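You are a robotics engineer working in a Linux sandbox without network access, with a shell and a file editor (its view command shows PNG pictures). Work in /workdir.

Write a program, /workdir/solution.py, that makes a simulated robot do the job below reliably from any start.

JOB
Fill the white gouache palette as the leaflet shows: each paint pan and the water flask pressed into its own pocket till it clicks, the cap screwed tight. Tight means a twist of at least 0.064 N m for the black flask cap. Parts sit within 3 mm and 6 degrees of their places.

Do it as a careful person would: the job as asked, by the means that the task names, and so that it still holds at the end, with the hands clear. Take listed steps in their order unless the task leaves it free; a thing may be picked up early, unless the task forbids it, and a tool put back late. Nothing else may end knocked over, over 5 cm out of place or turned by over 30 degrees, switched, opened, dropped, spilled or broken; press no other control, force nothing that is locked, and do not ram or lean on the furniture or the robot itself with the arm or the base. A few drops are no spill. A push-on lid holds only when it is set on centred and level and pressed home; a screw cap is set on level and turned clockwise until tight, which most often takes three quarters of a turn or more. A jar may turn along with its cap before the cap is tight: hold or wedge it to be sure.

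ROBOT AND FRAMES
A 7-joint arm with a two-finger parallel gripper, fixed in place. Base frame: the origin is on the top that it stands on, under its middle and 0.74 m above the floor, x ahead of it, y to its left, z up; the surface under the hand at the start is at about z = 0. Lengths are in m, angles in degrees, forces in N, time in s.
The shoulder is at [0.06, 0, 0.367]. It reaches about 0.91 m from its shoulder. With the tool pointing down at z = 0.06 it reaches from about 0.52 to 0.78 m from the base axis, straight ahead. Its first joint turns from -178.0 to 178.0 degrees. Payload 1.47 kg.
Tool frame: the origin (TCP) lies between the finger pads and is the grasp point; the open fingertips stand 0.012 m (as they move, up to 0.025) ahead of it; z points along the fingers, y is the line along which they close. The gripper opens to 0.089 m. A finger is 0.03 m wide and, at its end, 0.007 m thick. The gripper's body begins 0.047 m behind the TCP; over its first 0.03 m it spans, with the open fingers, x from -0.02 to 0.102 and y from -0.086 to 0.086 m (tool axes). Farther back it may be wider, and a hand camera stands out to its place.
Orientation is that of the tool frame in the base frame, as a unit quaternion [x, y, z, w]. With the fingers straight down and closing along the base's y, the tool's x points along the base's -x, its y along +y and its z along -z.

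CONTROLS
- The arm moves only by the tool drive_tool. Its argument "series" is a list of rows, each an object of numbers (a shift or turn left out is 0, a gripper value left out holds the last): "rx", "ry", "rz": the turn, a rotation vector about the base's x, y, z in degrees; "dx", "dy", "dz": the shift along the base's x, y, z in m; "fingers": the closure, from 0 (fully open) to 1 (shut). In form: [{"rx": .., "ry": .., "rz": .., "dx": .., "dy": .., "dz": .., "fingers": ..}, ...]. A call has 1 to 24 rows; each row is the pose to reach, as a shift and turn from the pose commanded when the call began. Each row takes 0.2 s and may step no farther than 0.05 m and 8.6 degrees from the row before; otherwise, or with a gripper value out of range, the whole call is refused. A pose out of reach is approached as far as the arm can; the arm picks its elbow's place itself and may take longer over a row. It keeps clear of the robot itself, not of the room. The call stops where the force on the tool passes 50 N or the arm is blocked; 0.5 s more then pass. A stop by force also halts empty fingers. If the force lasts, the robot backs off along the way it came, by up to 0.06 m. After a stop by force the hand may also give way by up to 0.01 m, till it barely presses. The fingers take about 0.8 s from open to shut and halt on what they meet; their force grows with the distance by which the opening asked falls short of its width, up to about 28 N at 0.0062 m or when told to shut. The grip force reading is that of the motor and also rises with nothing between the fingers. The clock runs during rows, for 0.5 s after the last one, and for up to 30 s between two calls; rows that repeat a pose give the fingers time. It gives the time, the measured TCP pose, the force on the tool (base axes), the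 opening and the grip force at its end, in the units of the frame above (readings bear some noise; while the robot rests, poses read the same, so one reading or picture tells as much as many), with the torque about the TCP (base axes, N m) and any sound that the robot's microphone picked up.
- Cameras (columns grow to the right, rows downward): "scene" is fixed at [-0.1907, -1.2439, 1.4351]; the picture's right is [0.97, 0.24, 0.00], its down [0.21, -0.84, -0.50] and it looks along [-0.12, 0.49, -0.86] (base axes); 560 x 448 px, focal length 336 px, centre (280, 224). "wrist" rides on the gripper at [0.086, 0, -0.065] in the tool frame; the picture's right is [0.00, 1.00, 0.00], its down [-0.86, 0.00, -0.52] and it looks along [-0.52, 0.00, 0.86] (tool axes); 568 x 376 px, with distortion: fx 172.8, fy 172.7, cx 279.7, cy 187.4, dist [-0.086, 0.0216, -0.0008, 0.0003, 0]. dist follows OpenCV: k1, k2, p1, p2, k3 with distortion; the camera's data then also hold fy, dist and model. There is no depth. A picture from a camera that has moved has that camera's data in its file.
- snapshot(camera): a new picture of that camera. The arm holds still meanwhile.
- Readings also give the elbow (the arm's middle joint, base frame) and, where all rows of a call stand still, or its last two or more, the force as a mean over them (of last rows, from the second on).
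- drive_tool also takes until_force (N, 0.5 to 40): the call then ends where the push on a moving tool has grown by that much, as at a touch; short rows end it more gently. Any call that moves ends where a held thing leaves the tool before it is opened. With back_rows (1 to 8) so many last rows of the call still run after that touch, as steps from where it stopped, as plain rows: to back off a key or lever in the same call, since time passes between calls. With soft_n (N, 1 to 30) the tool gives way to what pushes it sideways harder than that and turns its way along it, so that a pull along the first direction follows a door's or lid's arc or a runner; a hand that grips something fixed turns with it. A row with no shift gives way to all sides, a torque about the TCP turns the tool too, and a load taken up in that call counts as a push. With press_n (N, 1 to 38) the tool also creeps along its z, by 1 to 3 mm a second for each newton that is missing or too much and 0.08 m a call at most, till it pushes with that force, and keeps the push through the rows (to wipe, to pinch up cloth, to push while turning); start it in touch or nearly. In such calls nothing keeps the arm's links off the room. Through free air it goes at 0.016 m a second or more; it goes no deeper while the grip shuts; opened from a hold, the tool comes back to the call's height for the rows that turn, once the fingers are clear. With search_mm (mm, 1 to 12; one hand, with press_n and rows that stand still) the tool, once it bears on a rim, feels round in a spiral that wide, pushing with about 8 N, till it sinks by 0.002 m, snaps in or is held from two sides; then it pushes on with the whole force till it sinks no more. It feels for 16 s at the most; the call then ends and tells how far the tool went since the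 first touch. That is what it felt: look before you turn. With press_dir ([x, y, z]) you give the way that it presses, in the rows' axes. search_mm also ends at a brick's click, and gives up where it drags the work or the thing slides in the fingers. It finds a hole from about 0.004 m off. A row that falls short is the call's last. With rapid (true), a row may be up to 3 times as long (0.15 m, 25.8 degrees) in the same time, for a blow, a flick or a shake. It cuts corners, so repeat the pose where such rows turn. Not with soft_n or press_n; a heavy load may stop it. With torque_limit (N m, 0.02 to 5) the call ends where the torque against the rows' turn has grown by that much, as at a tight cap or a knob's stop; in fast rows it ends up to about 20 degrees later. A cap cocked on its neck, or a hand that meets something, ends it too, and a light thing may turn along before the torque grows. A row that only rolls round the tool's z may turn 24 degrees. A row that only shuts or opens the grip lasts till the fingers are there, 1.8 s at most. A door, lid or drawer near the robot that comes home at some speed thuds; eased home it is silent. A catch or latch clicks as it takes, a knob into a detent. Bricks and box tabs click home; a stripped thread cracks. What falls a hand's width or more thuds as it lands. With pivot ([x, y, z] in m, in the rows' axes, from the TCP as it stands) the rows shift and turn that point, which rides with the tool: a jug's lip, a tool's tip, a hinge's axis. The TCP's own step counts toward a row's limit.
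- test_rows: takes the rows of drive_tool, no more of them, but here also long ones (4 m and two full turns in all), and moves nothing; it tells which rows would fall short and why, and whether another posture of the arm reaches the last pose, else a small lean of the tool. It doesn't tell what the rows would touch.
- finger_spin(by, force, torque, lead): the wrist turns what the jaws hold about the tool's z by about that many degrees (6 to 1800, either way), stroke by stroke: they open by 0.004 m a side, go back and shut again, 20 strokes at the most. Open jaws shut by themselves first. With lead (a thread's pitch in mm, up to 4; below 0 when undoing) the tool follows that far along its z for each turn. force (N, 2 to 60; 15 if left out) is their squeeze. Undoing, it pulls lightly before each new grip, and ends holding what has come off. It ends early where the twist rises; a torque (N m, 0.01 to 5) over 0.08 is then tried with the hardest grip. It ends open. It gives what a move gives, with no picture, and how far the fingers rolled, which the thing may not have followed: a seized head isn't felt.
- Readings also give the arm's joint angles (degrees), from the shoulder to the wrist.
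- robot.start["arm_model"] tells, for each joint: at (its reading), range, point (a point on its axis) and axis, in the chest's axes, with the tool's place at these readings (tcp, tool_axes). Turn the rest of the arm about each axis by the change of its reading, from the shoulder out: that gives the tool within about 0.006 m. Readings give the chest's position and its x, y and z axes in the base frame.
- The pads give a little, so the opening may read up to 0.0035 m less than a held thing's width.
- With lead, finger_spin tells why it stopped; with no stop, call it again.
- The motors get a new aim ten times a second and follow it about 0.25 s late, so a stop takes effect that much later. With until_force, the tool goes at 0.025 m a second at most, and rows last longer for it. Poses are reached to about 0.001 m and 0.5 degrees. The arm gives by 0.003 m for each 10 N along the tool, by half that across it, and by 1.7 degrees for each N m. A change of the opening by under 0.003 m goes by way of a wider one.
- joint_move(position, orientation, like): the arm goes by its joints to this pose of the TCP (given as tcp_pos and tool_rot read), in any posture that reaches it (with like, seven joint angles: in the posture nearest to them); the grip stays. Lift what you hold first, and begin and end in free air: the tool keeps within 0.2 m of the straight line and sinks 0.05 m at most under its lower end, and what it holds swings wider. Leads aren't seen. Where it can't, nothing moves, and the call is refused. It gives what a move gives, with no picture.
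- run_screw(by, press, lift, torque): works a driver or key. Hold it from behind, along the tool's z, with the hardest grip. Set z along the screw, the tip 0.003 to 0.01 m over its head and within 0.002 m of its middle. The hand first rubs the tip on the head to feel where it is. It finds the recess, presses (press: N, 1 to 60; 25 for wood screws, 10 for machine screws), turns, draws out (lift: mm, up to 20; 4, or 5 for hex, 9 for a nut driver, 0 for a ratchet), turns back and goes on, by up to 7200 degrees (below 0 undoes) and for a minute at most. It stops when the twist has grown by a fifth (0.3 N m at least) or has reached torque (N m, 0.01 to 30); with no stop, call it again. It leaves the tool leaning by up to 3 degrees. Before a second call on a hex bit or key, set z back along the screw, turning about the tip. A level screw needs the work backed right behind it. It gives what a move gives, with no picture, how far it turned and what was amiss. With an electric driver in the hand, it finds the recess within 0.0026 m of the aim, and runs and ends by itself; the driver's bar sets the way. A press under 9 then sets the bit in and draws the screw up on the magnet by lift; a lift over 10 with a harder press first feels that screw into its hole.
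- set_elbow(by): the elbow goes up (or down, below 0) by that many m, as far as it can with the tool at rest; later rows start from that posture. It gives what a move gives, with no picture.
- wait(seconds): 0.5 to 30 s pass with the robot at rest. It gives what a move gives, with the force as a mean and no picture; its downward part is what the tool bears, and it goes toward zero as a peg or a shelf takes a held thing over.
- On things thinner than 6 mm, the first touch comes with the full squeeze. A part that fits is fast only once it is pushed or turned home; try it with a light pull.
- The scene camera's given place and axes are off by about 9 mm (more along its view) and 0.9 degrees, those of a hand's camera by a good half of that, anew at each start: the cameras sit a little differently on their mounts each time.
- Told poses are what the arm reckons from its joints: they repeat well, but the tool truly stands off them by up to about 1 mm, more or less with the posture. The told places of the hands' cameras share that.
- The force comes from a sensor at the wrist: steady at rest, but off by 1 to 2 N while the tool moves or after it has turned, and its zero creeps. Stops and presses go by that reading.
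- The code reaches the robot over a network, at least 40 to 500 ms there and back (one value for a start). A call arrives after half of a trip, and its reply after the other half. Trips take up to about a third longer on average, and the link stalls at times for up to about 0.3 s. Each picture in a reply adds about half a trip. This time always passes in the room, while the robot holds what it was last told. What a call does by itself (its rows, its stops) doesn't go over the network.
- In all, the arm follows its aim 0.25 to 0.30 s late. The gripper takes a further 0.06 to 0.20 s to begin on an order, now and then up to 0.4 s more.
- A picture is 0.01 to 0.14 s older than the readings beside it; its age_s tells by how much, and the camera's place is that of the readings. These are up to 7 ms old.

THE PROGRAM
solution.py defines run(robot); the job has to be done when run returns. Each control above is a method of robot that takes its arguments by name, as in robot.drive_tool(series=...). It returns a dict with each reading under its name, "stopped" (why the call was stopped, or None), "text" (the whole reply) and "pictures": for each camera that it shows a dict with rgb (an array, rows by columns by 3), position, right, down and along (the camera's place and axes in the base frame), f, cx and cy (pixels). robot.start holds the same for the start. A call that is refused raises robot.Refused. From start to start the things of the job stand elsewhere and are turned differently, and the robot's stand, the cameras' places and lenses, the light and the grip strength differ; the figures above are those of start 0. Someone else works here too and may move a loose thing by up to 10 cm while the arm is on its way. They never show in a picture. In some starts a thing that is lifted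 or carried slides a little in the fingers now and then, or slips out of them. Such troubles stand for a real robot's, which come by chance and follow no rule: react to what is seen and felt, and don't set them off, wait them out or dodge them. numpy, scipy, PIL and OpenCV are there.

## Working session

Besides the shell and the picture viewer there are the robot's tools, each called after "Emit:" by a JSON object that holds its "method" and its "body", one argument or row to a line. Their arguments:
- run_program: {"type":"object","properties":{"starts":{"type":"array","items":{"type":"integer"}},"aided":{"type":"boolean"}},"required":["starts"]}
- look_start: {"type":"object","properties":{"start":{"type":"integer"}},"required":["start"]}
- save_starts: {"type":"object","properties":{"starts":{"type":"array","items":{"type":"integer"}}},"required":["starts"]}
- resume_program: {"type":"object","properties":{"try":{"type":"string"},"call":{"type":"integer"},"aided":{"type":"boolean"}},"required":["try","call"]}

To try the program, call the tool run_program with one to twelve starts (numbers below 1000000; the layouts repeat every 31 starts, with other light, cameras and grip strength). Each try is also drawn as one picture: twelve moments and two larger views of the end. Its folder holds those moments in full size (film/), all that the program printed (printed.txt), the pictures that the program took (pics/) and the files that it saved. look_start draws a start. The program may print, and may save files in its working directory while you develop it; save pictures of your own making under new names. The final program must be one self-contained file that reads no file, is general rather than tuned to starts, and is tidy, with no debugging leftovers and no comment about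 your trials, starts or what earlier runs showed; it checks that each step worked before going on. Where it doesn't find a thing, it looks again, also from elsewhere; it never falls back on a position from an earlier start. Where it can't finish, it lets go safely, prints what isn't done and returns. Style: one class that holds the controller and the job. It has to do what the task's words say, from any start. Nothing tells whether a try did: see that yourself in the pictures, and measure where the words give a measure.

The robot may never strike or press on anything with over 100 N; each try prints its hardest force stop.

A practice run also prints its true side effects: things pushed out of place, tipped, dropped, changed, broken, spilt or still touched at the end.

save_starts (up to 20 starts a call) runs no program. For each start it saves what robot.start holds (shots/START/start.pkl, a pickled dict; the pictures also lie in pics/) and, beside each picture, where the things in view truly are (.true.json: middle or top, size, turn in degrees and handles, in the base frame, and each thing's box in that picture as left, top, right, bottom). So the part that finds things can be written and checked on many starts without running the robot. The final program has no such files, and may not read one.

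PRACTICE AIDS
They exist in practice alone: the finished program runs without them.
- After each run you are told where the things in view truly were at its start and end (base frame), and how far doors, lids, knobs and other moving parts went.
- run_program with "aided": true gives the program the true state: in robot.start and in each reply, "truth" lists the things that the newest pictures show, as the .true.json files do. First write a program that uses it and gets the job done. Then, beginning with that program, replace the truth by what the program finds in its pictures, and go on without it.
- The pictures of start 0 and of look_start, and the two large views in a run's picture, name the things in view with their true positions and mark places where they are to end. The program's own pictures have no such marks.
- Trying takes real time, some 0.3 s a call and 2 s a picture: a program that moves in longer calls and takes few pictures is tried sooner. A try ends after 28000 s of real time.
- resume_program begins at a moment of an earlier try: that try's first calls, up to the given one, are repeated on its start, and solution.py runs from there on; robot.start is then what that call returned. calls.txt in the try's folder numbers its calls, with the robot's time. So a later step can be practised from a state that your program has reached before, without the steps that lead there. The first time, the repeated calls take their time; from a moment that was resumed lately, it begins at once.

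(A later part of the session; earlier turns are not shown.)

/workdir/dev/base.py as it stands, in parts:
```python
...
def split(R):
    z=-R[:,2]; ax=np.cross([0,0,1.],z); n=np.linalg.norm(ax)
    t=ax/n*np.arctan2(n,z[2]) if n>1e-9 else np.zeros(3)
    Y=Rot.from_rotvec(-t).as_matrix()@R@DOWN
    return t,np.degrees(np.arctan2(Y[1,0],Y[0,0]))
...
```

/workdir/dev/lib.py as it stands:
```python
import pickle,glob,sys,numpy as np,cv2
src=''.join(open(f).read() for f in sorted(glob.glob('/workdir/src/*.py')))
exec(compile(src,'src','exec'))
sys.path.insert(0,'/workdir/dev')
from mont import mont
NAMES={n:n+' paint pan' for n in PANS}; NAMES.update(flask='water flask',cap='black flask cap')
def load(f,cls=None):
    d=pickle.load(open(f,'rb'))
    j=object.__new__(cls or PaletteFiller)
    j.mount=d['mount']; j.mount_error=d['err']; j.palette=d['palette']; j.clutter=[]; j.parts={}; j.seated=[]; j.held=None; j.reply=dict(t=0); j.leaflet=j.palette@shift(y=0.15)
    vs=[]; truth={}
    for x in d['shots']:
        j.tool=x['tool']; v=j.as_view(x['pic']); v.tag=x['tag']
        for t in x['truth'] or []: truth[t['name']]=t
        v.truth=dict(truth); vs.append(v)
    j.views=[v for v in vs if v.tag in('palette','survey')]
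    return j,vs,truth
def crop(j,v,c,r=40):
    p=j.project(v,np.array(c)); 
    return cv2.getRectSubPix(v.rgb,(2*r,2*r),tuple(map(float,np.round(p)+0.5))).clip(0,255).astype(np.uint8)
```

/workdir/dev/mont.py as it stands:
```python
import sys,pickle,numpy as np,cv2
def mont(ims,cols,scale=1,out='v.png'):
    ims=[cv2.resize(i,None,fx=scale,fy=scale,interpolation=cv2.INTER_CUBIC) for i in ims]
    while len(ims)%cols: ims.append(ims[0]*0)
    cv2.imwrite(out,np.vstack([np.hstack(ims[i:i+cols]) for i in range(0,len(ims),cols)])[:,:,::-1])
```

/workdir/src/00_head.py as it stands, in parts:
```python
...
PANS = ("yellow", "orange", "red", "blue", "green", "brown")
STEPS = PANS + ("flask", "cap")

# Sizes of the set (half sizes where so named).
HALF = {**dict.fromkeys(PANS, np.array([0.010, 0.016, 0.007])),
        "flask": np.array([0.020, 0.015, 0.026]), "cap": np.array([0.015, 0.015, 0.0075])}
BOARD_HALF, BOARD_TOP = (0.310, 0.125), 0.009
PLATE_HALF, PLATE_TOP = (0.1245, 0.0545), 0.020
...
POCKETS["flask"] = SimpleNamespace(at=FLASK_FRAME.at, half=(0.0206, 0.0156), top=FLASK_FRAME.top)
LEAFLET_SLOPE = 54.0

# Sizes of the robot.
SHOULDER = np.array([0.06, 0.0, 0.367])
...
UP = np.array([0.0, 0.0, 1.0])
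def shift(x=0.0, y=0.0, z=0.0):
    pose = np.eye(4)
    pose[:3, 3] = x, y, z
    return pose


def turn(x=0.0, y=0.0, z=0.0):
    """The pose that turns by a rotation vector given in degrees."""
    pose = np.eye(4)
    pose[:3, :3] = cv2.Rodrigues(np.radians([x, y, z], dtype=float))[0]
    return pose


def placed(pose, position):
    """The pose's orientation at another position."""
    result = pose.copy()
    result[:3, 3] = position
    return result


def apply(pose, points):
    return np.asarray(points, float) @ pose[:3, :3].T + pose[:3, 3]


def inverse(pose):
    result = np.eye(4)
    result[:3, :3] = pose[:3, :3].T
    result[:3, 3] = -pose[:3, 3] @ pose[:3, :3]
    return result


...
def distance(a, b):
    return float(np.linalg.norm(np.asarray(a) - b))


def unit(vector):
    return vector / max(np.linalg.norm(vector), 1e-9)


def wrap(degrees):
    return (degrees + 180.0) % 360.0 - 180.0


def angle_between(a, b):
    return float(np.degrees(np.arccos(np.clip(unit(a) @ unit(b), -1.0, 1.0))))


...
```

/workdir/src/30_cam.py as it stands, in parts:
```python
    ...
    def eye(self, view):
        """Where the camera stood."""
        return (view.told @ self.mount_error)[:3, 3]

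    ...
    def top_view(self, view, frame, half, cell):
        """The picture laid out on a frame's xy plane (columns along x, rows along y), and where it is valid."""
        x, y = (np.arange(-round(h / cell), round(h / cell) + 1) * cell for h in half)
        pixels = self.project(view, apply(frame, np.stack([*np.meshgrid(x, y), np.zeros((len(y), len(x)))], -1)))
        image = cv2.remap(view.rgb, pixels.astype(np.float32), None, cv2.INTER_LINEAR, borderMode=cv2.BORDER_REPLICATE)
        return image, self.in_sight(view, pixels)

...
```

View /workdir/v.png

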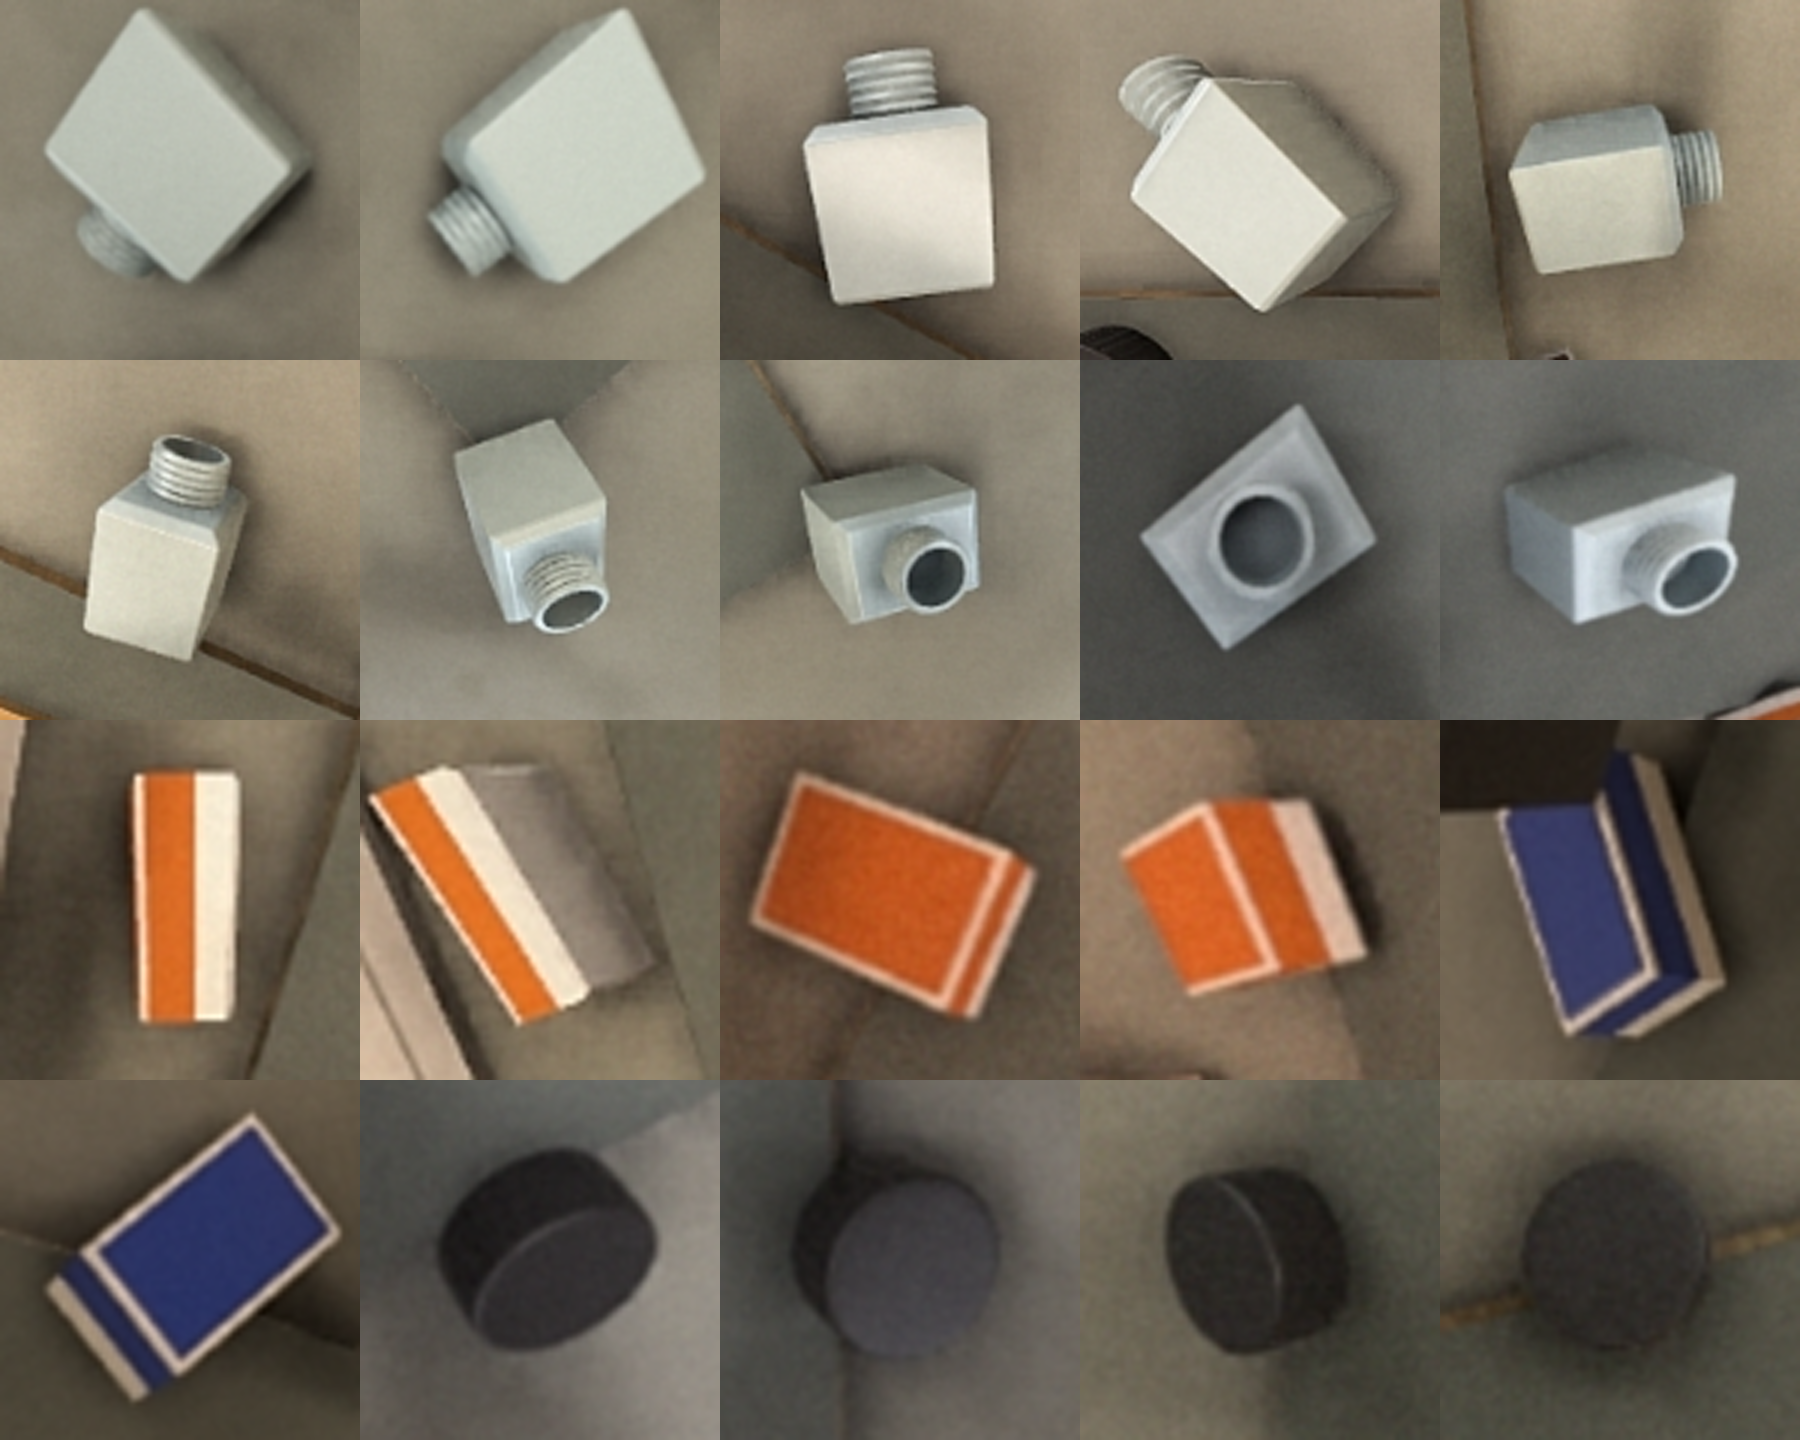

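```bash
cd /workdir && cat > dev/colstat.py <<'E'
exec(open('dev/lib.py').read())
import matplotlib
E
python -c "import matplotlib" ; python - <<'E'
exec(open('dev/lib.py').read())
out={n:[] for n in STEPS+('table','board','cleat')}
for f in sorted(glob.glob('runs/010_start*/shots.pkl'))+sorted(glob.glob('runs/009_start*/shots.pkl'))[1:]:
    j,vs,T=load(f)
    ws=[]
    for v in vs[:5]:
        im,ok=j.top_view(v,j.palette@shift(0,0.02,0.02),(0.06,0.025),0.002)
        if ok.mean()>0.5: ws.append(np.median(im[ok],axis=0))
    w=np.median(ws,axis=0); print(f,w.round(),np.ptp(ws,axis=0).round())
    for v in vs:
        for n in STEPS:
            t=v.truth.get(NAMES[n])
            if not t or t.get('tilt',0)>10: continue
            c=np.array(t['centre'])+[0,0,HALF[n][2]]
            fr=shift(*c)@turn(z=t['yaw'])
            if n=='flask': fr=fr@shift(0.015,0,-0.012)
            im,ok=j.top_view(v,fr,(0.002,0.004),0.001)
            if ok.all() and distance(j.eye(v),c)<0.36 and (j.eye(v)-c)[2]>0.7*distance(j.eye(v),c): out[n].append(np.median(im[ok],axis=0)/w)
        for n,ps in (('table',[(0,-0.19,0),(0.34,-0.16,0),(-0.34,-0.16,0)]),('board',[(0.2,0,0.009),(-0.2,0,0.009),(0,-0.1,0.009)]),('cleat',[(0,-0.062,0.015)])):
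            for p in ps:
                im,ok=j.top_view(v,j.palette@shift(*p),(0.03,0.002 if n=='cleat' else 0.02),0.002)
                if ok.all(): out[n].append(np.median(im[ok],axis=0)/w)
for n,c in out.items():
    c=np.array(c); m=c.mean(1); a=(c[:,0]-c[:,1])/np.sqrt(2)/m; b=(c[:,0]+c[:,1]-2*c[:,2])/np.sqrt(6)/m
    hue=np.degrees(np.arctan2(b,a)); sat=np.hypot(a,b); q=[0,2,25,50,75,98,100]
    print(n,len(c),np.median(c,0).round(2),'\n  hue',np.percentile(hue%360 if n=='blue' else hue,q).round(),'\n  sat',np.percentile(sat,q).round(2),'\n  lum',np.percentile(m,q).round(2), '\n a',np.percentile(a,q).round(2),'b',np.percentile(b,q).round(2))
E
```

```text
runs/010_start1/shots.pkl [232. 199. 163.] [51. 48. 42.]
runs/010_start10/shots.pkl [242. 228. 200.] [44. 49. 42.]
runs/010_start12/shots.pkl [254. 233. 196.] [43. 70. 65.]
runs/010_start13/shots.pkl [245. 230. 220.] [40. 52. 55.]
runs/010_start15/shots.pkl [235. 216. 182.] [58. 64. 61.]
runs/010_start16/shots.pkl [231. 218. 191.] [62. 68. 64.]
runs/010_start18/shots.pkl [236. 213. 185.] [33. 32. 27.]
runs/010_start2/shots.pkl [232. 219. 193.] [29. 31. 36.]
runs/010_start23/shots.pkl [246. 220. 190.] [12. 16. 11.]
runs/010_start9/shots.pkl [245. 204. 168.] [48. 63. 56.]
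runs/009_start14/shots.pkl [242. 226. 196.] [ 4.  9. 14.]
runs/009_start22/shots.pkl [250. 214. 178.] [21. 37. 34.]
runs/009_start24/shots.pkl [237. 222. 196.] [30. 43. 47.]
yellow 49 [0.94 0.78 0.22] 
  hue [73. 74. 76. 78. 78. 81. 84.] 
  sat [0.48 0.55 0.73 0.81 0.87 0.91 1.  ] 
  lum [0.43 0.48 0.59 0.64 0.71 0.84 0.87] 
 a [0.06 0.08 0.15 0.17 0.19 0.23 0.23] b [0.48 0.54 0.71 0.79 0.85 0.89 0.97]
orange 46 [0.94 0.54 0.26] 
  hue [45. 49. 53. 53. 55. 58. 58.] 
  sat [0.49 0.62 0.75 0.85 0.89 0.98 0.98] 
  lum [0.37 0.41 0.53 0.58 0.64 0.71 0.74] 
 a [0.34 0.34 0.45 0.49 0.52 0.58 0.59] b [0.34 0.49 0.59 0.68 0.73 0.79 0.79]
red 52 [0.77 0.25 0.28] 
  hue [27. 27. 28. 28. 29. 30. 30.] 
  sat [0.58 0.62 0.79 0.94 1.02 1.13 1.17] 
  lum [0.29 0.3  0.38 0.44 0.48 0.56 0.58] 
 a [0.51 0.53 0.7  0.83 0.9  0.98 1.02] b [0.27 0.28 0.37 0.45 0.48 0.55 0.56]
blue 58 [0.32 0.36 0.69] 
  hue [ 19. 262. 263. 264. 264. 267. 268.] 
  sat [0.04 0.46 0.56 0.65 0.7  0.77 0.79] 
  lum [0.23 0.29 0.39 0.45 0.51 0.62 0.64] 
 a [-0.11 -0.1  -0.09 -0.07 -0.06 -0.02  0.04] b [-0.78 -0.76 -0.69 -0.65 -0.56 -0.46  0.01]
green 64 [0.36 0.51 0.35] 
  hue [-179.  -81.  141.  145.  148.  154.  164.] 
  sat [0.17 0.19 0.26 0.3  0.33 0.39 0.4 ] 
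  lum [0.25 0.28 0.36 0.42 0.46 0.55 0.63] 
 a [-0.33 -0.32 -0.27 -0.24 -0.21 -0.13 -0.11] b [-0.09  0.02  0.14  0.17  0.19  0.23  0.25]
brown 67 [0.43 0.29 0.25] 
  hue [39. 40. 44. 46. 47. 48. 49.] 
  sat [0.2  0.24 0.34 0.42 0.46 0.54 0.55] 
  lum [0.18 0.2  0.28 0.32 0.37 0.48 0.49] 
 a [0.16 0.18 0.24 0.29 0.32 0.37 0.37] b [0.13 0.16 0.24 0.3  0.33 0.39 0.41]
flask 33 [0.72 0.81 0.86] 
  hue [-139. -136. -126. -125. -122. -104.  -98.] 
  sat [0.04 0.06 0.11 0.12 0.14 0.19 0.21] 
  lum [0.32 0.34 0.67 0.81 0.89 0.98 0.99] 
 a [-0.13 -0.12 -0.08 -0.07 -0.06 -0.02 -0.01] b [-0.17 -0.15 -0.11 -0.1  -0.09 -0.05 -0.04]
cap 49 [0.28 0.27 0.28] 
  hue [-108. -101.  -80.  -47.  -19.   36.   37.] 
  sat [0.02 0.02 0.03 0.04 0.06 0.11 0.18] 
  lum [0.2  0.2  0.24 0.28 0.32 0.42 0.47] 
 a [-0.06 -0.02  0.01  0.02  0.04  0.06  0.09] b [-0.17 -0.11 -0.04 -0.03 -0.01  0.04  0.05]
table 162 [0.66 0.66 0.64] 
  hue [-178. -173. -126.   79.  110.  174.  178.] 
  sat [0.01 0.01 0.01 0.02 0.03 0.08 0.1 ] 
  lum [0.14 0.26 0.57 0.65 0.7  0.79 0.82] 
 a [-0.05 -0.04 -0.01 -0.01  0.    0.03  0.04] b [-0.08 -0.04 -0.    0.01  0.03  0.07  0.07]
board 249 [0.42 0.44 0.43] 
  hue [-180. -178. -162. -142.  151.  178.  180.] 
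  sat [0.   0.01 0.03 0.04 0.04 0.07 0.13] 
  lum [0.27 0.31 0.39 0.43 0.47 0.53 0.55] 
 a [-0.09 -0.06 -0.04 -0.03 -0.02  0.01  0.01] b [-0.1  -0.03 -0.01 -0.    0.01  0.05  0.05]
cleat 133 [0.76 0.62 0.43] 
  hue [58. 59. 63. 64. 64. 66. 67.] 
  sat [0.09 0.31 0.38 0.41 0.43 0.48 0.51] 
  lum [0.32 0.48 0.54 0.6  0.66 0.73 0.92] 
 a [0.05 0.14 0.17 0.18 0.19 0.23 0.24] b [0.08 0.28 0.34 0.36 0.38 0.42 0.45]Traceback (most recent call last):
  File "<string>", line 1, in <module>
    import matplotlib
ModuleNotFoundError: No module named 'matplotlib'
```

```bash
cd /workdir && cat >> src/00_head.py <<'E'
E
python - <<'E'
p='src/00_head.py'; s=open(p).read()
s=s.replace('''# Sizes of the set (half''','''# The paints after white balance: hue and its tolerance (degrees), least and greatest saturation.
PAINTS = {"yellow": (77, 12, 0.42, 2.0), "orange": (53, 12, 0.52, 2.0), "red": (28, 11, 0.45, 2.0),
          "blue": (264, 30, 0.28, 2.0), "green": (145, 35, 0.13, 2.0), "brown": (44, 11, 0.16, 0.66)}
FLASK_HUE = 235

# Sizes of the set (half''')
open(p,'w').write(s)
E
cat > src/50_detect.py <<'E'

    # ------------------------------------------------------------------ finding the parts

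    def balance_white(self):
        """Take the light's colour from the grey board, and its strength from the white palette."""
        def typical(at, half):
            tops = [self.top_view(view, self.palette @ at, half, 0.004) for view in self.views]
            return np.median(np.vstack([image[valid] for image, valid in tops]), axis=0)

        grey = typical(shift(z=BOARD_TOP), (BOARD_HALF[0], 0.18))
        self.white = grey / grey.mean() * typical(shift(y=0.02, z=PLATE_TOP), (0.06, 0.025)).mean()

    def likeness(self, name, image):
        """How much each pixel looks like a part. For flask and cap only the differences count."""
        red, green, blue = np.moveaxis(image / self.white, -1, 0)
        light = (red + green + blue) / 3 + 0.02
        colour = ((red - green) / np.sqrt(2) + 1j * (red + green - 2 * blue) / np.sqrt(6)) / light
        saturation, hue = np.abs(colour), np.angle(colour, deg=True)
        if name == "cap":
            return -2.0 * np.log(light) - 5.0 * np.maximum(saturation - 0.08, 0.0)
        if name == "flask":
            tint = saturation * np.cos(np.radians(hue - FLASK_HUE))
            return np.log(light) + 4.0 * np.clip(tint, -0.05, 0.15) - 4.0 * np.maximum(saturation - 0.22, 0.0)
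        paint, tolerance, least, most = PAINTS[name]
        return (np.exp(-(wrap(hue - paint) / tolerance) ** 4) * np.clip(3 * saturation / least - 2.2, 0, 1)
                * np.clip((most - saturation) / 0.1, 0, 1))

    def sightings(self, name, views):
        """Places where something of a part's size and colour stands out in the pictures, the likeliest first."""
        cell, size = 0.003, float(np.linalg.norm(HALF[name]))
        frame = self.palette @ shift(y=SEARCH_MIDDLE, z=BOARD_TOP / 2 + 1.5 * HALF[name][2])
        ring = [np.round((size + 0.012) / cell * apply(turn(z=bearing), [1.0, 0.0, 0.0])[:2]).astype(int)
                for bearing in range(0, 360, 30)]
        total = weights = 0.0
        for view in views:
            image, valid = self.top_view(view, frame, SEARCH_HALF, cell)
            likeness = self.likeness(name, cv2.GaussianBlur(image, (0, 0), 0.7)).astype(np.float32)
            middle, near = (cv2.GaussianBlur(likeness, (0, 0), blur / cell) for blur in (0.25 * size, 0.004))
            around = np.sort([np.roll(near, step, axis=(0, 1)) for step in ring], axis=0)[-3]
            x, y, height = apply(inverse(frame), self.eye(view))
            rows, columns = np.indices(valid.shape) * cell
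            range_squared = (columns - SEARCH_HALF[0] - x) ** 2 + (rows - SEARCH_HALF[1] - y) ** 2 + height ** 2
            weight = cv2.erode(valid.astype(np.uint8), np.ones((9, 9))) * (0.1 * height ** 2 / range_squared ** 2) ** 2
            total, weights = total + weight * np.clip(middle - around, -0.2, 1.0), weights + weight
        response = (total / (weights + 0.02)).astype(np.float32)
        rows, columns = np.nonzero((response == cv2.dilate(response, np.ones((15, 15)))) & (response > 0.05))
        order = np.argsort(-response[rows, columns])
        return [(float(response[row, column]), apply(frame, [column * cell - SEARCH_HALF[0], row * cell - SEARCH_HALF[1], 0.0]))
                for row, column in zip(rows[order], columns[order])]
E
python - <<'E'
p='/workdir/src/00_head.py'; s=open(p).read()
s=s.replace("LEAFLET_SLOPE = 54.0\n","LEAFLET_SLOPE = 54.0\nSEARCH_MIDDLE, SEARCH_HALF = -0.045, (0.51, 0.27)\n")
open(p,'w').write(s)
E
cat > dev/t_detect.py <<'E'
exec(open('dev/lib.py').read())
import time
FILES=sorted(glob.glob('runs/010_start*/shots.pkl'))+sorted(glob.glob('runs/009_start*/shots.pkl'))[1:]
for f in FILES:
    j,vs,T=load(f); j.balance_white(); T=j.views[-1].truth; t0=time.time(); o=[]
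    for n in STEPS:
        s=j.sightings(n,j.views); c=np.array(T[NAMES[n]]['centre'])
        k=[i for i,(r,p) in enumerate(s) if distance(p[:2],c[:2])<0.03]
        others=[(r,p) for i,(r,p) in enumerate(s) if i not in k[:1]]
        txt=f"{n[:3]} "+(f"#{k[0]} {s[k[0]][0]:.2f} {distance(s[k[0]][1][:2],c[:2])*1e3:.0f}mm" if k else 'MISS')
        if others and (not k or others[0][0]>0.5*s[k[0]][0]): txt+=f" [{others[0][0]:.2f}@{(apply(inverse(j.palette),others[0][1])[:2]*1e3).round()}]"
        o.append(txt)
    print(f[5:-10],' | '.join(o),round(time.time()-t0,1))
E
python dev/t_detect.py
```

```text
010_start1 yel #0 0.87 4mm [0.44@[ 81. 198.]] | ora #0 0.86 3mm | red #0 0.90 2mm [0.51@[-48. 225.]] | blu #0 0.93 4mm [0.61@[-30. 225.]] | gre #0 0.85 3mm [0.49@[-15. 219.]] | bro #0 0.86 4mm [0.65@[447.  78.]] | fla #0 0.80 12mm [0.73@[-105.   33.]] | cap #0 0.99 16mm [0.87@[144. 195.]] 1.4
010_start10 yel #0 0.91 4mm | ora #0 0.83 4mm | red #0 0.83 2mm [0.67@[-51. 225.]] | blu #0 0.87 1mm [0.66@[-36. 219.]] | gre #0 0.86 2mm [0.51@[-21. 213.]] | bro #0 0.73 5mm [0.55@[126.  93.]] | fla MISS [0.61@[342.  66.]] | cap #1 0.96 13mm [0.96@[129. 192.]] 1.3
010_start12 yel #0 0.88 4mm | ora #0 0.66 3mm [0.40@[-81. 225.]] | red #0 0.89 5mm [0.45@[-66. 225.]] | blu #0 0.91 2mm [0.49@[-48. 219.]] | gre #0 0.86 5mm | bro #0 0.88 6mm [0.68@[132. 135.]] | fla #1 0.57 12mm [0.92@[90. 42.]] | cap #0 0.95 11mm [0.90@[-27. 207.]] 1.3
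010_start13 yel #0 0.87 3mm | ora #0 0.82 6mm [0.44@[129. 201.]] | red #0 0.89 3mm | blu #0 0.89 2mm [0.59@[-12. 225.]] | gre #0 0.83 3mm [0.52@[159. 198.]] | bro #3 0.45 2mm [0.70@[321.  96.]] | fla #1 0.61 9mm [0.76@[99. 33.]] | cap #0 0.98 17mm [0.96@[168. 198.]] 1.3
010_start15 yel #0 0.84 1mm [0.57@[177. 189.]] | ora #0 0.78 4mm [0.56@[192. 189.]] | red #0 0.87 3mm [0.65@[ 45. 207.]] | blu #0 0.92 3mm [0.63@[ 60. 204.]] | gre #0 0.81 2mm [0.53@[ 75. 201.]] | bro #0 0.82 9mm [0.56@[180. -27.]] | fla #0 0.67 7mm [0.58@[ 75. -45.]] | cap #0 0.99 6mm [0.96@[126. 210.]] 1.3
010_start16 yel #0 0.90 4mm | ora #0 0.85 2mm | red #0 0.86 4mm [0.57@[ 54. 225.]] | blu #1 0.69 4mm [0.71@[ 72. 225.]] | gre #0 0.87 2mm [0.56@[ 87. 222.]] | bro #0 0.88 5mm [0.62@[444.  84.]] | fla #3 0.38 8mm [0.67@[ 72. -33.]] | cap #0 0.99 15mm [0.88@[279. 201.]] 1.4
010_start18 yel #0 0.87 2mm [0.48@[ 45. 180.]] | ora #0 0.79 4mm [0.42@[-141.  222.]] | red #0 0.86 4mm | blu #0 0.92 4mm | gre #0 0.88 3mm | bro #0 0.84 3mm [0.51@[-48. -87.]] | fla #1 0.60 9mm [0.70@[-111.   15.]] | cap #1 0.96 5mm [0.98@[138. 183.]] 1.3
010_start2 yel #0 0.87 2mm [0.49@[ 15. 189.]] | ora #0 0.88 3mm | red #0 0.89 2mm [0.53@[ 48. 189.]] | blu #0 0.92 1mm [0.58@[ 66. 186.]] | gre #0 0.87 3mm [0.54@[ 81. 189.]] | bro #0 0.78 4mm [0.69@[441.  81.]] | fla #2 0.35 4mm [0.97@[96. 42.]] | cap #2 0.76 7mm [0.89@[ 84. 186.]] 1.4
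010_start23 yel #0 0.88 1mm [0.54@[ 66. 192.]] | ora #0 0.88 1mm [0.46@[ 84. 192.]] | red #0 0.87 2mm [0.62@[-45. 225.]] | blu #0 0.92 2mm [0.59@[-30. 222.]] | gre #0 0.84 4mm [0.42@[132. 192.]] | bro #0 0.79 2mm [0.51@[ 231. -138.]] | fla #0 0.76 8mm [0.67@[ 90. -36.]] | cap #5 0.75 11mm [0.88@[-438.  135.]] 1.3
010_start9 yel #0 0.90 3mm [0.58@[ 51. 186.]] | ora #0 0.80 5mm [0.52@[ 69. 186.]] | red #0 0.85 3mm [0.60@[ 84. 186.]] | blu #0 0.92 3mm [0.56@[ 99. 189.]] | gre #0 0.84 8mm [0.46@[-57. 204.]] | bro #1 0.73 2mm [0.73@[213. 126.]] | fla #1 0.50 8mm [0.75@[-99.  45.]] | cap #0 0.99 7mm [0.94@[-303. -306.]] 1.2
009_start14 yel #0 0.86 2mm [0.44@[ 33. 204.]] | ora #1 0.37 5mm [0.41@[ 48. 204.]] | red #0 0.86 5mm [0.46@[ 66. 204.]] | blu #0 0.90 2mm [0.48@[ 84. 204.]] | gre #0 0.78 5mm | bro #0 0.79 3mm [0.43@[-36. 147.]] | fla #1 0.66 7mm [0.90@[111. -36.]] | cap #8 0.66 12mm [0.89@[105. 201.]] 1.4
009_start22 yel #0 0.90 4mm | ora #0 0.59 6mm [0.42@[ 90. 189.]] | red #0 0.86 3mm | blu #0 0.93 2mm | gre #0 0.58 4mm [0.39@[120. 180.]] | bro #0 0.82 1mm [0.82@[  96. -117.]] | fla #1 0.68 14mm [0.68@[-108.   42.]] | cap #0 0.97 21mm [0.88@[120. 180.]] 1.1
009_start24 yel #0 0.85 3mm [0.57@[ 51. 195.]] | ora #0 0.85 2mm [0.56@[ 66. 192.]] | red #0 0.84 3mm [0.60@[ 84. 192.]] | blu #0 0.89 1mm [0.56@[102. 192.]] | gre #0 0.80 2mm [0.46@[117. 189.]] | bro #0 0.78 2mm [0.65@[441.  81.]] | fla #0 0.70 5mm [0.40@[63. 36.]] | cap #0 0.99 13mm [0.93@[120. 186.]] 1.1
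```

```bash
cd /workdir && cat > src/05_shapes.py <<'E'
def rectangle(half_x, half_y):
    return np.array([[half_x, -half_y], [half_x, half_y], [-half_x, half_y], [-half_x, -half_y]])


def circle(radius):
    angles = np.radians(np.arange(0, 360, 15))
    return radius * np.c_[np.cos(angles), np.sin(angles)]


def sides(outline):
    """The sides of an outline as (start, end, outward normal)."""
    corners = np.c_[outline, np.zeros(len(outline))]
    return [(start, end, unit(np.cross(end - start, UP))) for start, end in zip(corners, np.roll(corners, -1, axis=0))]


def loop(outline, z, slopes, soft=False):
    """Edges round an outline, between two faces whose normals rise by these angles. Soft edges show only in profile."""
    return [(start + UP * z, end + UP * z, *(out * np.cos(slope) + UP * np.sin(slope) for slope in np.radians(slopes)), soft)
            for start, end, out in sides(outline)]


def uprights(outline, foot, top, soft=False):
    walls = sides(outline)
    return [(wall[0] + UP * foot, wall[0] + UP * top, wall[2], last[2], soft)
            for wall, last in zip(walls, walls[-1:] + walls)]


def shape(edges, painted=(), solids=()):
    """A part's looks: short pieces of its edges, patches of its paint, and boxes (middle, half) that hide edges."""
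    pieces = []
    for start, end, *rest in edges:
        count = max(1, round(distance(start, end) / 0.0045))
        pieces += [(start + (end - start) * (i + 0.5) / count, (end - start) / count, *rest) for i in range(count)]
    points, steps, left, right, soft = map(np.array, zip(*pieces))
    spots, areas = map(np.array, zip(*painted)) if painted else np.zeros((2, 0, 3))
    return SimpleNamespace(points=points, steps=steps, left=left, right=right, soft=soft, spots=spots, areas=areas,
                           solids=solids)


def pan_shape():
    """A white foot, a band of paint, a thin white rim and paint on top."""
    body = rectangle(0.010, 0.016)
    edges = (loop(body, -0.007, (0, -90)) + loop(body, -0.001, (0, 0)) + loop(body, 0.0058, (0, 0))
             + loop(body, 0.007, (0, 90), True) + loop(rectangle(0.0086, 0.0146), 0.007, (90, 90))
             + uprights(body, -0.007, 0.007))
    painted = [([x, y, 0.007], UP * 2.1e-5) for x in np.linspace(-0.0065, 0.0065, 4) for y in np.linspace(-0.0125, 0.0125, 6)]
    painted += [(start + (end - start) * share + UP * 0.0025, out * distance(start, end) * 0.0014)
                for start, end, out in sides(body) for share in np.linspace(0.1, 0.9, 5)]
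    return shape(edges, painted)


def flask_shape():
    body, neck = rectangle(0.020, 0.015), circle(0.0098)
    edges = (loop(body, -0.026, (0, -90)) + loop(body, 0.011, (0, 45)) + uprights(body, -0.026, 0.011)
             + loop(rectangle(0.0175, 0.0125), 0.0135, (45, 90), True) + loop(neck, 0.026, (0, 90))
             + loop(circle(0.008), 0.026, (90, 90)) + uprights(neck, 0.015, 0.026, True))
    return shape(edges, solids=[((0.0, 0.0, -0.007), (0.0175, 0.0125, 0.018)), ((0.0, 0.0, 0.019), (0.0068, 0.0068, 0.0065))])


def cap_shape():
    rim = circle(0.015)
    return shape(loop(rim, -0.0075, (0, -90)) + loop(rim, 0.0075, (0, 90)) + uprights(rim, -0.0075, 0.0075, True)
                 + loop(circle(0.011), -0.0075, (-90, -90)))


SHAPES = {**dict.fromkeys(PANS, pan_shape()), "flask": flask_shape(), "cap": cap_shape()}


E
cat > src/55_fit.py <<'E'

    # ------------------------------------------------------------------ fitting a part's pose

    def close_up(self, name, view, middle):
        """A picture redrawn as if it had been aimed at a point, with maps of its edges and its paint."""
        eye = self.eye(view)
        along = unit(middle - eye)
        right = unit(np.cross(view.told[:3, 1], along))
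        camera = shift(*eye)
        camera[:3, :3] = np.c_[right, np.cross(along, right), along]
        depth, reach = distance(eye, middle), np.linalg.norm(HALF[name]) + 0.022
        image, valid = self.top_view(view, placed(camera, middle), (reach, reach), CELL)
        pixel = depth / view.focal[0] / CELL
        image = cv2.GaussianBlur(image, (0, 0), 0.45 * pixel)
        grey = image.mean(axis=2, keepdims=True)
        vivid = 2.0 * image - grey
        slope_y, slope_x = np.gradient(vivid * (pixel / np.sqrt(cv2.GaussianBlur(grey, (0, 0), 6 * pixel)[..., None] + 20)), axis=(0, 1))
        doubled = ((slope_x + 1j * slope_y) ** 2).sum(axis=2)
        strength = np.sqrt(np.abs(doubled)).astype(np.float32) + 1e-6
        strongest = cv2.GaussianBlur(cv2.dilate(strength, np.ones((int(3 * pixel) | 1,) * 2)), (0, 0), pixel)
        edges = -doubled / strength / (strongest + EDGE_FLOOR)
        paint = self.likeness(name, image) if name in PANS else np.zeros(valid.shape)
        maps = np.dstack([edges.real, edges.imag, paint, np.ones(valid.shape)]) * valid[..., None]
        return SimpleNamespace(camera=camera, scale=depth / CELL, maps=maps.astype(np.float32), image=image, screens=[])

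    def hidden(self, points, eyes, middle, half):
        """Which points a box hides from each of the eyes."""
        rays = eyes[:, None] - points + 1e-9
        centre, spread = (middle - points) / rays, np.abs(half / rays)
        enter, leave = (centre - spread).max(axis=2), (centre + spread).min(axis=2)
        return (enter < leave) & (leave > 0)

    def probes(self, name, patch, poses):
        """For each pose, the pixels of a close-up to probe and the weights to give its maps there."""
        model = SHAPES[name]
        seen = inverse(patch.camera) @ poses
        axes, origin = seen[:, :3, :3].transpose(0, 2, 1), seen[:, None, :3, 3]
        eyes = -(axes @ origin.transpose(0, 2, 1))[..., 0]
        points = np.vstack([model.points, model.spots])
        local = points @ axes + origin
        ranges, count = np.linalg.norm(eyes, axis=1, keepdims=True), len(model.points)
        left, right = ((eyes @ normals.T - (model.points * normals).sum(axis=1)) / ranges for normals in (model.left, model.right))
        shown = np.where(left * right < 0, 1.0, np.clip(np.minimum(left, right) / 0.3, 0.0, 1.0) * ~model.soft)
        for middle, half in model.solids:
            shown *= ~self.hidden(model.points, eyes, middle, half)
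        steps = model.steps @ axes
        way = steps[..., 0] + 1j * steps[..., 1]
        length = np.abs(way) + 1e-9
        doubled = way ** 2 / length * shown
        area = np.maximum(eyes @ model.areas.T - (model.spots * model.areas).sum(axis=1), 0.0) / ranges * PAINT_WEIGHT
        weights = np.zeros((len(poses), len(points), 4), np.float32)
        weights[:, :count, 0], weights[:, :count, 1], weights[:, :count, 3] = doubled.real, doubled.imag, -MISS * length * shown
        weights[:, count:, 2], weights[:, count:, 3] = area, -0.4 * area
        return (local[..., :2] / local[..., 2:] * patch.scale + (len(patch.maps) - 1) / 2).astype(np.float32), weights

    def agreement(self, name, patches, poses, blur):
        """How well each pose explains the close-ups."""
        total = 0.0
        for patch in patches:
            pixels, weights = self.probes(name, patch, poses)
            total += np.einsum("pnm,pnm->p", cv2.remap(self.blurred(patch, blur), pixels, None, cv2.INTER_LINEAR), weights)
        return total / len(patches)

    def blurred(self, patch, blur):
        if not blur:
            return patch.maps
        if blur not in patch.__dict__.setdefault('cache', {}):
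            gain = np.float32([np.hypot(1, blur / 0.0012)] * 2 + [1, 1])
            patch.cache[blur] = cv2.GaussianBlur(patch.maps, (0, 0), blur / CELL) * gain
        return patch.cache[blur]

    def attitudes(self, name):
        """Orientations that a part may rest in: upright, leaning, on a side or upside down."""
        rests = [turn(), turn(x=180)] + [turn(z=way) @ turn(x=lean) @ turn(z=-way) for way in range(0, 180, 45) for lean in (25, 45)]
        rests += [turn(x=90), turn(y=90)]
        if name == "cap":
            rests = [turn(x=lean) for lean in (0, 22, 40, 90, 160, 180)]
        return np.array([turn(z=yaw) @ rest for rest in rests for yaw in range(0, 360 if abs(rest[2, 2]) < 0.99 else 180, 15)])

    def depth_below(self, name, poses):
        """How far a part reaches below its middle."""
        return -(SHAPES[name].points @ poses[:, 2, :3].T).min(axis=0)

    def first_guesses(self, name, patches, middle, reach):
        """The best place near a point for each attitude, with the part resting on the table, board or palette."""
        poses = self.attitudes(name)
        poses[:, :3, 3] = middle
        steps = np.arange(-reach, reach + 1e-6, 0.0025)
        offsets = np.array(list(itertools.product(steps, steps, np.arange(-0.0175, 0.018, 0.0025))))
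        totals = 0.0
        for patch in patches:
            pixels, weights = self.probes(name, patch, poses)
            maps = cv2.resize(self.blurred(patch, 0.0012), None, fx=0.25, fy=0.25, interpolation=cv2.INTER_AREA)
            size, span = len(maps), 13
            index = np.clip(np.round((pixels - 1.5) / 4).astype(int), 0, size - 1)
            drawn = np.zeros((len(poses), size * size, 4), np.float32)
            np.add.at(drawn, (np.arange(len(poses))[:, None], index[..., 1] * size + index[..., 0]), weights)
            windows = np.lib.stride_tricks.sliding_window_view(np.pad(maps, ((span, span), (span, span), (0, 0))), maps.shape)
            scores = drawn.reshape(len(poses), -1) @ windows.reshape((2 * span + 1) ** 2, -1).T
            moved = np.clip(np.round(offsets @ patch.camera[:3, :2] / (4 * CELL)).astype(int), -span, span) + span
            totals = totals + scores[:, moved[:, 1] * (2 * span + 1) + moved[:, 0]]
        foot = middle[2] + offsets[:, 2] - self.depth_below(name, poses)[:, None]
        totals[(foot < -0.003) | (foot > PLATE_TOP + 0.006)] = -1.0
        poses[:, :3, 3] += offsets[totals.argmax(axis=1)]
        return poses[np.argsort(-totals.max(axis=1))]

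    def refine(self, name, patches, poses, schedule, freedom=np.eye(6)):
        """Climb from several poses to better ones, dropping the worst as it goes. Returns poses and scores, best first."""
        lever = np.linalg.norm(HALF[name])
        for keep, step, blur, rounds in schedule:
            poses = poses[:keep]
            for _ in range(rounds):
                moves = np.vstack([np.zeros(6), self.random.normal(size=(24, len(freedom))) @ freedom * step / np.sqrt(len(freedom))])
                moves = np.vstack([moves, -moves[1:]])
                trials = np.repeat(poses[:, None], len(moves), axis=1)
                trials[..., :3, :3] = Rotation.from_rotvec(moves[:, 3:] * 1.5 / lever).as_matrix() @ trials[..., :3, :3]
                trials[..., :3, 3] += moves[:, :3]
                scores = self.agreement(name, patches, trials.reshape(-1, 4, 4), blur).reshape(len(poses), -1)
                poses = trials[np.arange(len(poses)), scores.argmax(axis=1)]
            order = np.argsort(-scores.max(axis=1))
            poses, scores = poses[order], scores.max(axis=1)[order]
        return poses, scores

    def fit_part(self, name, views, middle):
        patches = [self.close_up(name, view, middle) for view in views]
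        poses = self.first_guesses(name, patches, middle, 0.015)
        poses, scores = self.refine(name, patches, poses, [(24, 0.0025, 0.0008, 3), (12, 0.0015, 0.0004, 4), (6, 0.0008, 0, 6), (2, 0.0004, 0, 8), (1, 0.0002, 0, 6)])
        return poses[0], scores[0], patches
E
python - <<'E'
p='/workdir/src/00_head.py'; s=open(p).read()
s=s.replace("# Sizes of the robot.","CELL = 0.0004\nEDGE_FLOOR = 0.5\nMISS = 0.15\nPAINT_WEIGHT = 150.0\n\n# Sizes of the robot.")
open(p,'w').write(s)
p='/workdir/dev/lib.py'; s=open(p).read()
s=s.replace("j.clutter=[];","j.random=np.random.default_rng(0); j.clutter=[];")
s+='''
FILES=sorted(glob.glob('/workdir/runs/010_start*/shots.pkl'))+sorted(glob.glob('/workdir/runs/009_start*/shots.pkl'))[1:]
def overlay(j,name,patch,pose,size=200):
    im=cv2.resize(patch.image.clip(0,255).astype(np.uint8),(size,size),interpolation=cv2.INTER_CUBIC); k=size/len(patch.image)
    px,w=j.probes(name,patch,pose[None]); n=len(SHAPES[name].points)
    for p,q in zip(px[0,:n],w[0,:n]):
        if q[3]<-1e-4*MISS: cv2.circle(im,tuple(np.round(((p+0.5)*k-0.5)*16).astype(int).tolist()),12,(0,255,255),-1,cv2.LINE_AA,4)
    return im
def errors(pose,t,name):
    tilt=angle_between(pose[:3,2],UP); yaw=np.degrees(np.arctan2(pose[1,0],pose[0,0]))
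    dy=0 if name=='cap' or t.get('tilt',0)>60 else (yaw-t['yaw']+90)%180-90
    return (pose[:3,3]-t['centre'])*1e3,tilt-t.get('tilt',0),dy
'''
open(p,'w').write(s)
E
cat > dev/t_fit.py <<'E'
exec(open('dev/lib.py').read())
import time
which=sys.argv[1].split(','); which=[n for w in which for n in (PANS if w=='pans' else [w])]
for a in sys.argv[2:]: exec(a)
ims=[]; rng=np.random.default_rng(1); bad=0; sc=[]; E=[]; t0=time.time()
for f in FILES:
    j,vs,T=load(f); j.balance_white()
    for n in which:
        w=[v for v in vs if v.tag==n]
        if len(w)<2: continue
        t=w[-1].truth[NAMES[n]]
        if w[0].truth[NAMES[n]]['centre']!=t['centre']: continue
        c=np.array(t['centre'])+np.r_[rng.uniform(-0.008,0.008,2),0]; c[2]=BOARD_TOP/2+HALF[n][2]
        pose,s,P=j.fit_part(n,w,c); e,dt,dy=errors(pose,t,n); sc.append(s); E.append(np.r_[e,dt,dy])
        b=np.abs(e).max()>2.5 or abs(dt)>6 or abs(dy)>5; bad+=b
        if b or len(which)==1: print(f[14:-10],n,'tilt',t.get('tilt',0),'score %.3f'%s,e.round(1),round(dt,1),round(dy,1),'BAD' if b else '')
        if b or len(which)==1: ims+=[overlay(j,n,p,pose,220) for p in P]
print('bad',bad,'of',len(sc),'scores',np.percentile(sc,[0,10,50,90,100]).round(3),'mean',np.median(E,0).round(2),'rms',np.percentile(np.abs(E),80,axis=0).round(2),'time',round((time.time()-t0)/len(sc),2))
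if ims: mont(ims[:48],8,1)
E
python dev/t_fit.py pans; python dev/t_fit.py cap; python dev/t_fit.py flask
```

```text
010_start16 brown tilt 0 score 0.148 [ 0.5 -1.4  2.7] 4.5 -0.9 BAD
009_start24 orange tilt 0 score 0.170 [-0.9  0.3  2.5] 2.7 0.5 BAD
bad 2 of 72 scores [0.124 0.158 0.172 0.186 0.207] mean [-0.22  0.28  1.68  0.86 -0.02] rms [0.71 0.91 1.96 2.06 0.49] time 0.21
010_start1 cap tilt 23 score 0.039 [-0.5 -1.4 -0.5] 2.7 0 
010_start10 cap tilt 0 score 0.070 [0.8 0.8 0. ] 1.8 0 
010_start12 cap tilt 0 score 0.055 [-0.4  0.1  1.4] 4.9 0 
010_start13 cap tilt 24 score 0.063 [0.3 0.8 1.2] 0.0 0 
010_start15 cap tilt 0 score 0.079 [ 0.5 -0.2  1.1] 1.4 0 
010_start16 cap tilt 33 score 0.050 [-0.2 -0.4  1.9] -0.4 0 
010_start18 cap tilt 0 score 0.059 [-0.5 -0.1  1.2] 3.7 0 
010_start2 cap tilt 0 score 0.066 [-0.1 -0.   1.1] 1.0 0 
010_start23 cap tilt 0 score 0.066 [-0.5  0.1  0.8] 0.7 0 
010_start9 cap tilt 0 score 0.063 [-0.1  1.6  0.8] 1.8 0 
009_start14 cap tilt 0 score 0.062 [ 0.4 -0.7  1. ] 0.6 0 
009_start22 cap tilt 0 score 0.070 [-0.5 -0.6  0.8] 1.0 0 
009_start24 cap tilt 0 score 0.057 [-0.4  0.3  1.1] 0.9 0 
bad 0 of 13 scores [0.039 0.051 0.063 0.07  0.079] mean [-0.24 -0.05  1.11  1.05  0.  ] rms [0.5  0.8  1.19 2.35 0.  ] time 0.22
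010_start1 flask tilt 0 score 0.162 [-1.  -0.6  1.9] 0.1 -0.3 
010_start10 flask tilt 90 score 0.118 [-0.2  0.6  1. ] 0.4 0 
010_start12 flask tilt 0 score 0.151 [-0.9  0.2  1.5] 0.3 0.2 
010_start13 flask tilt 0 score 0.156 [-0.4  0.2  1.7] 0.8 0.2 
010_start15 flask tilt 0 score 0.164 [ 0.6 -0.1  2. ] 0.2 0.1 
010_start16 flask tilt 0 score 0.147 [-0.3 -0.8  2.1] 0.5 -0.5 
010_start18 flask tilt 0 score 0.139 [-0.4  1.1  1.6] 0.2 0.2 
010_start2 flask tilt 23 score 0.144 [-0.8  0.2  1.9] -0.5 0.1 
010_start23 flask tilt 90 score 0.135 [-0.3  0.7  1. ] 0.0 0 
010_start9 flask tilt 0 score 0.152 [0.8 1.2 2.1] 0.9 -0.2 
009_start14 flask tilt 90 score 0.128 [ 0.6 -1.3  1.5] -0.4 0 
009_start22 flask tilt 19 score 0.140 [-0.5 -0.2  1.5] -0.1 -1.0 
009_start24 flask tilt 0 score 0.166 [ 0.6 -0.3  1.4] 0.1 0.4 
bad 0 of 13 scores [0.118 0.129 0.147 0.163 0.166] mean [-0.33  0.2   1.61  0.21  0.  ] rms [0.84 1.   1.97 0.5  0.39] time 1.18
```

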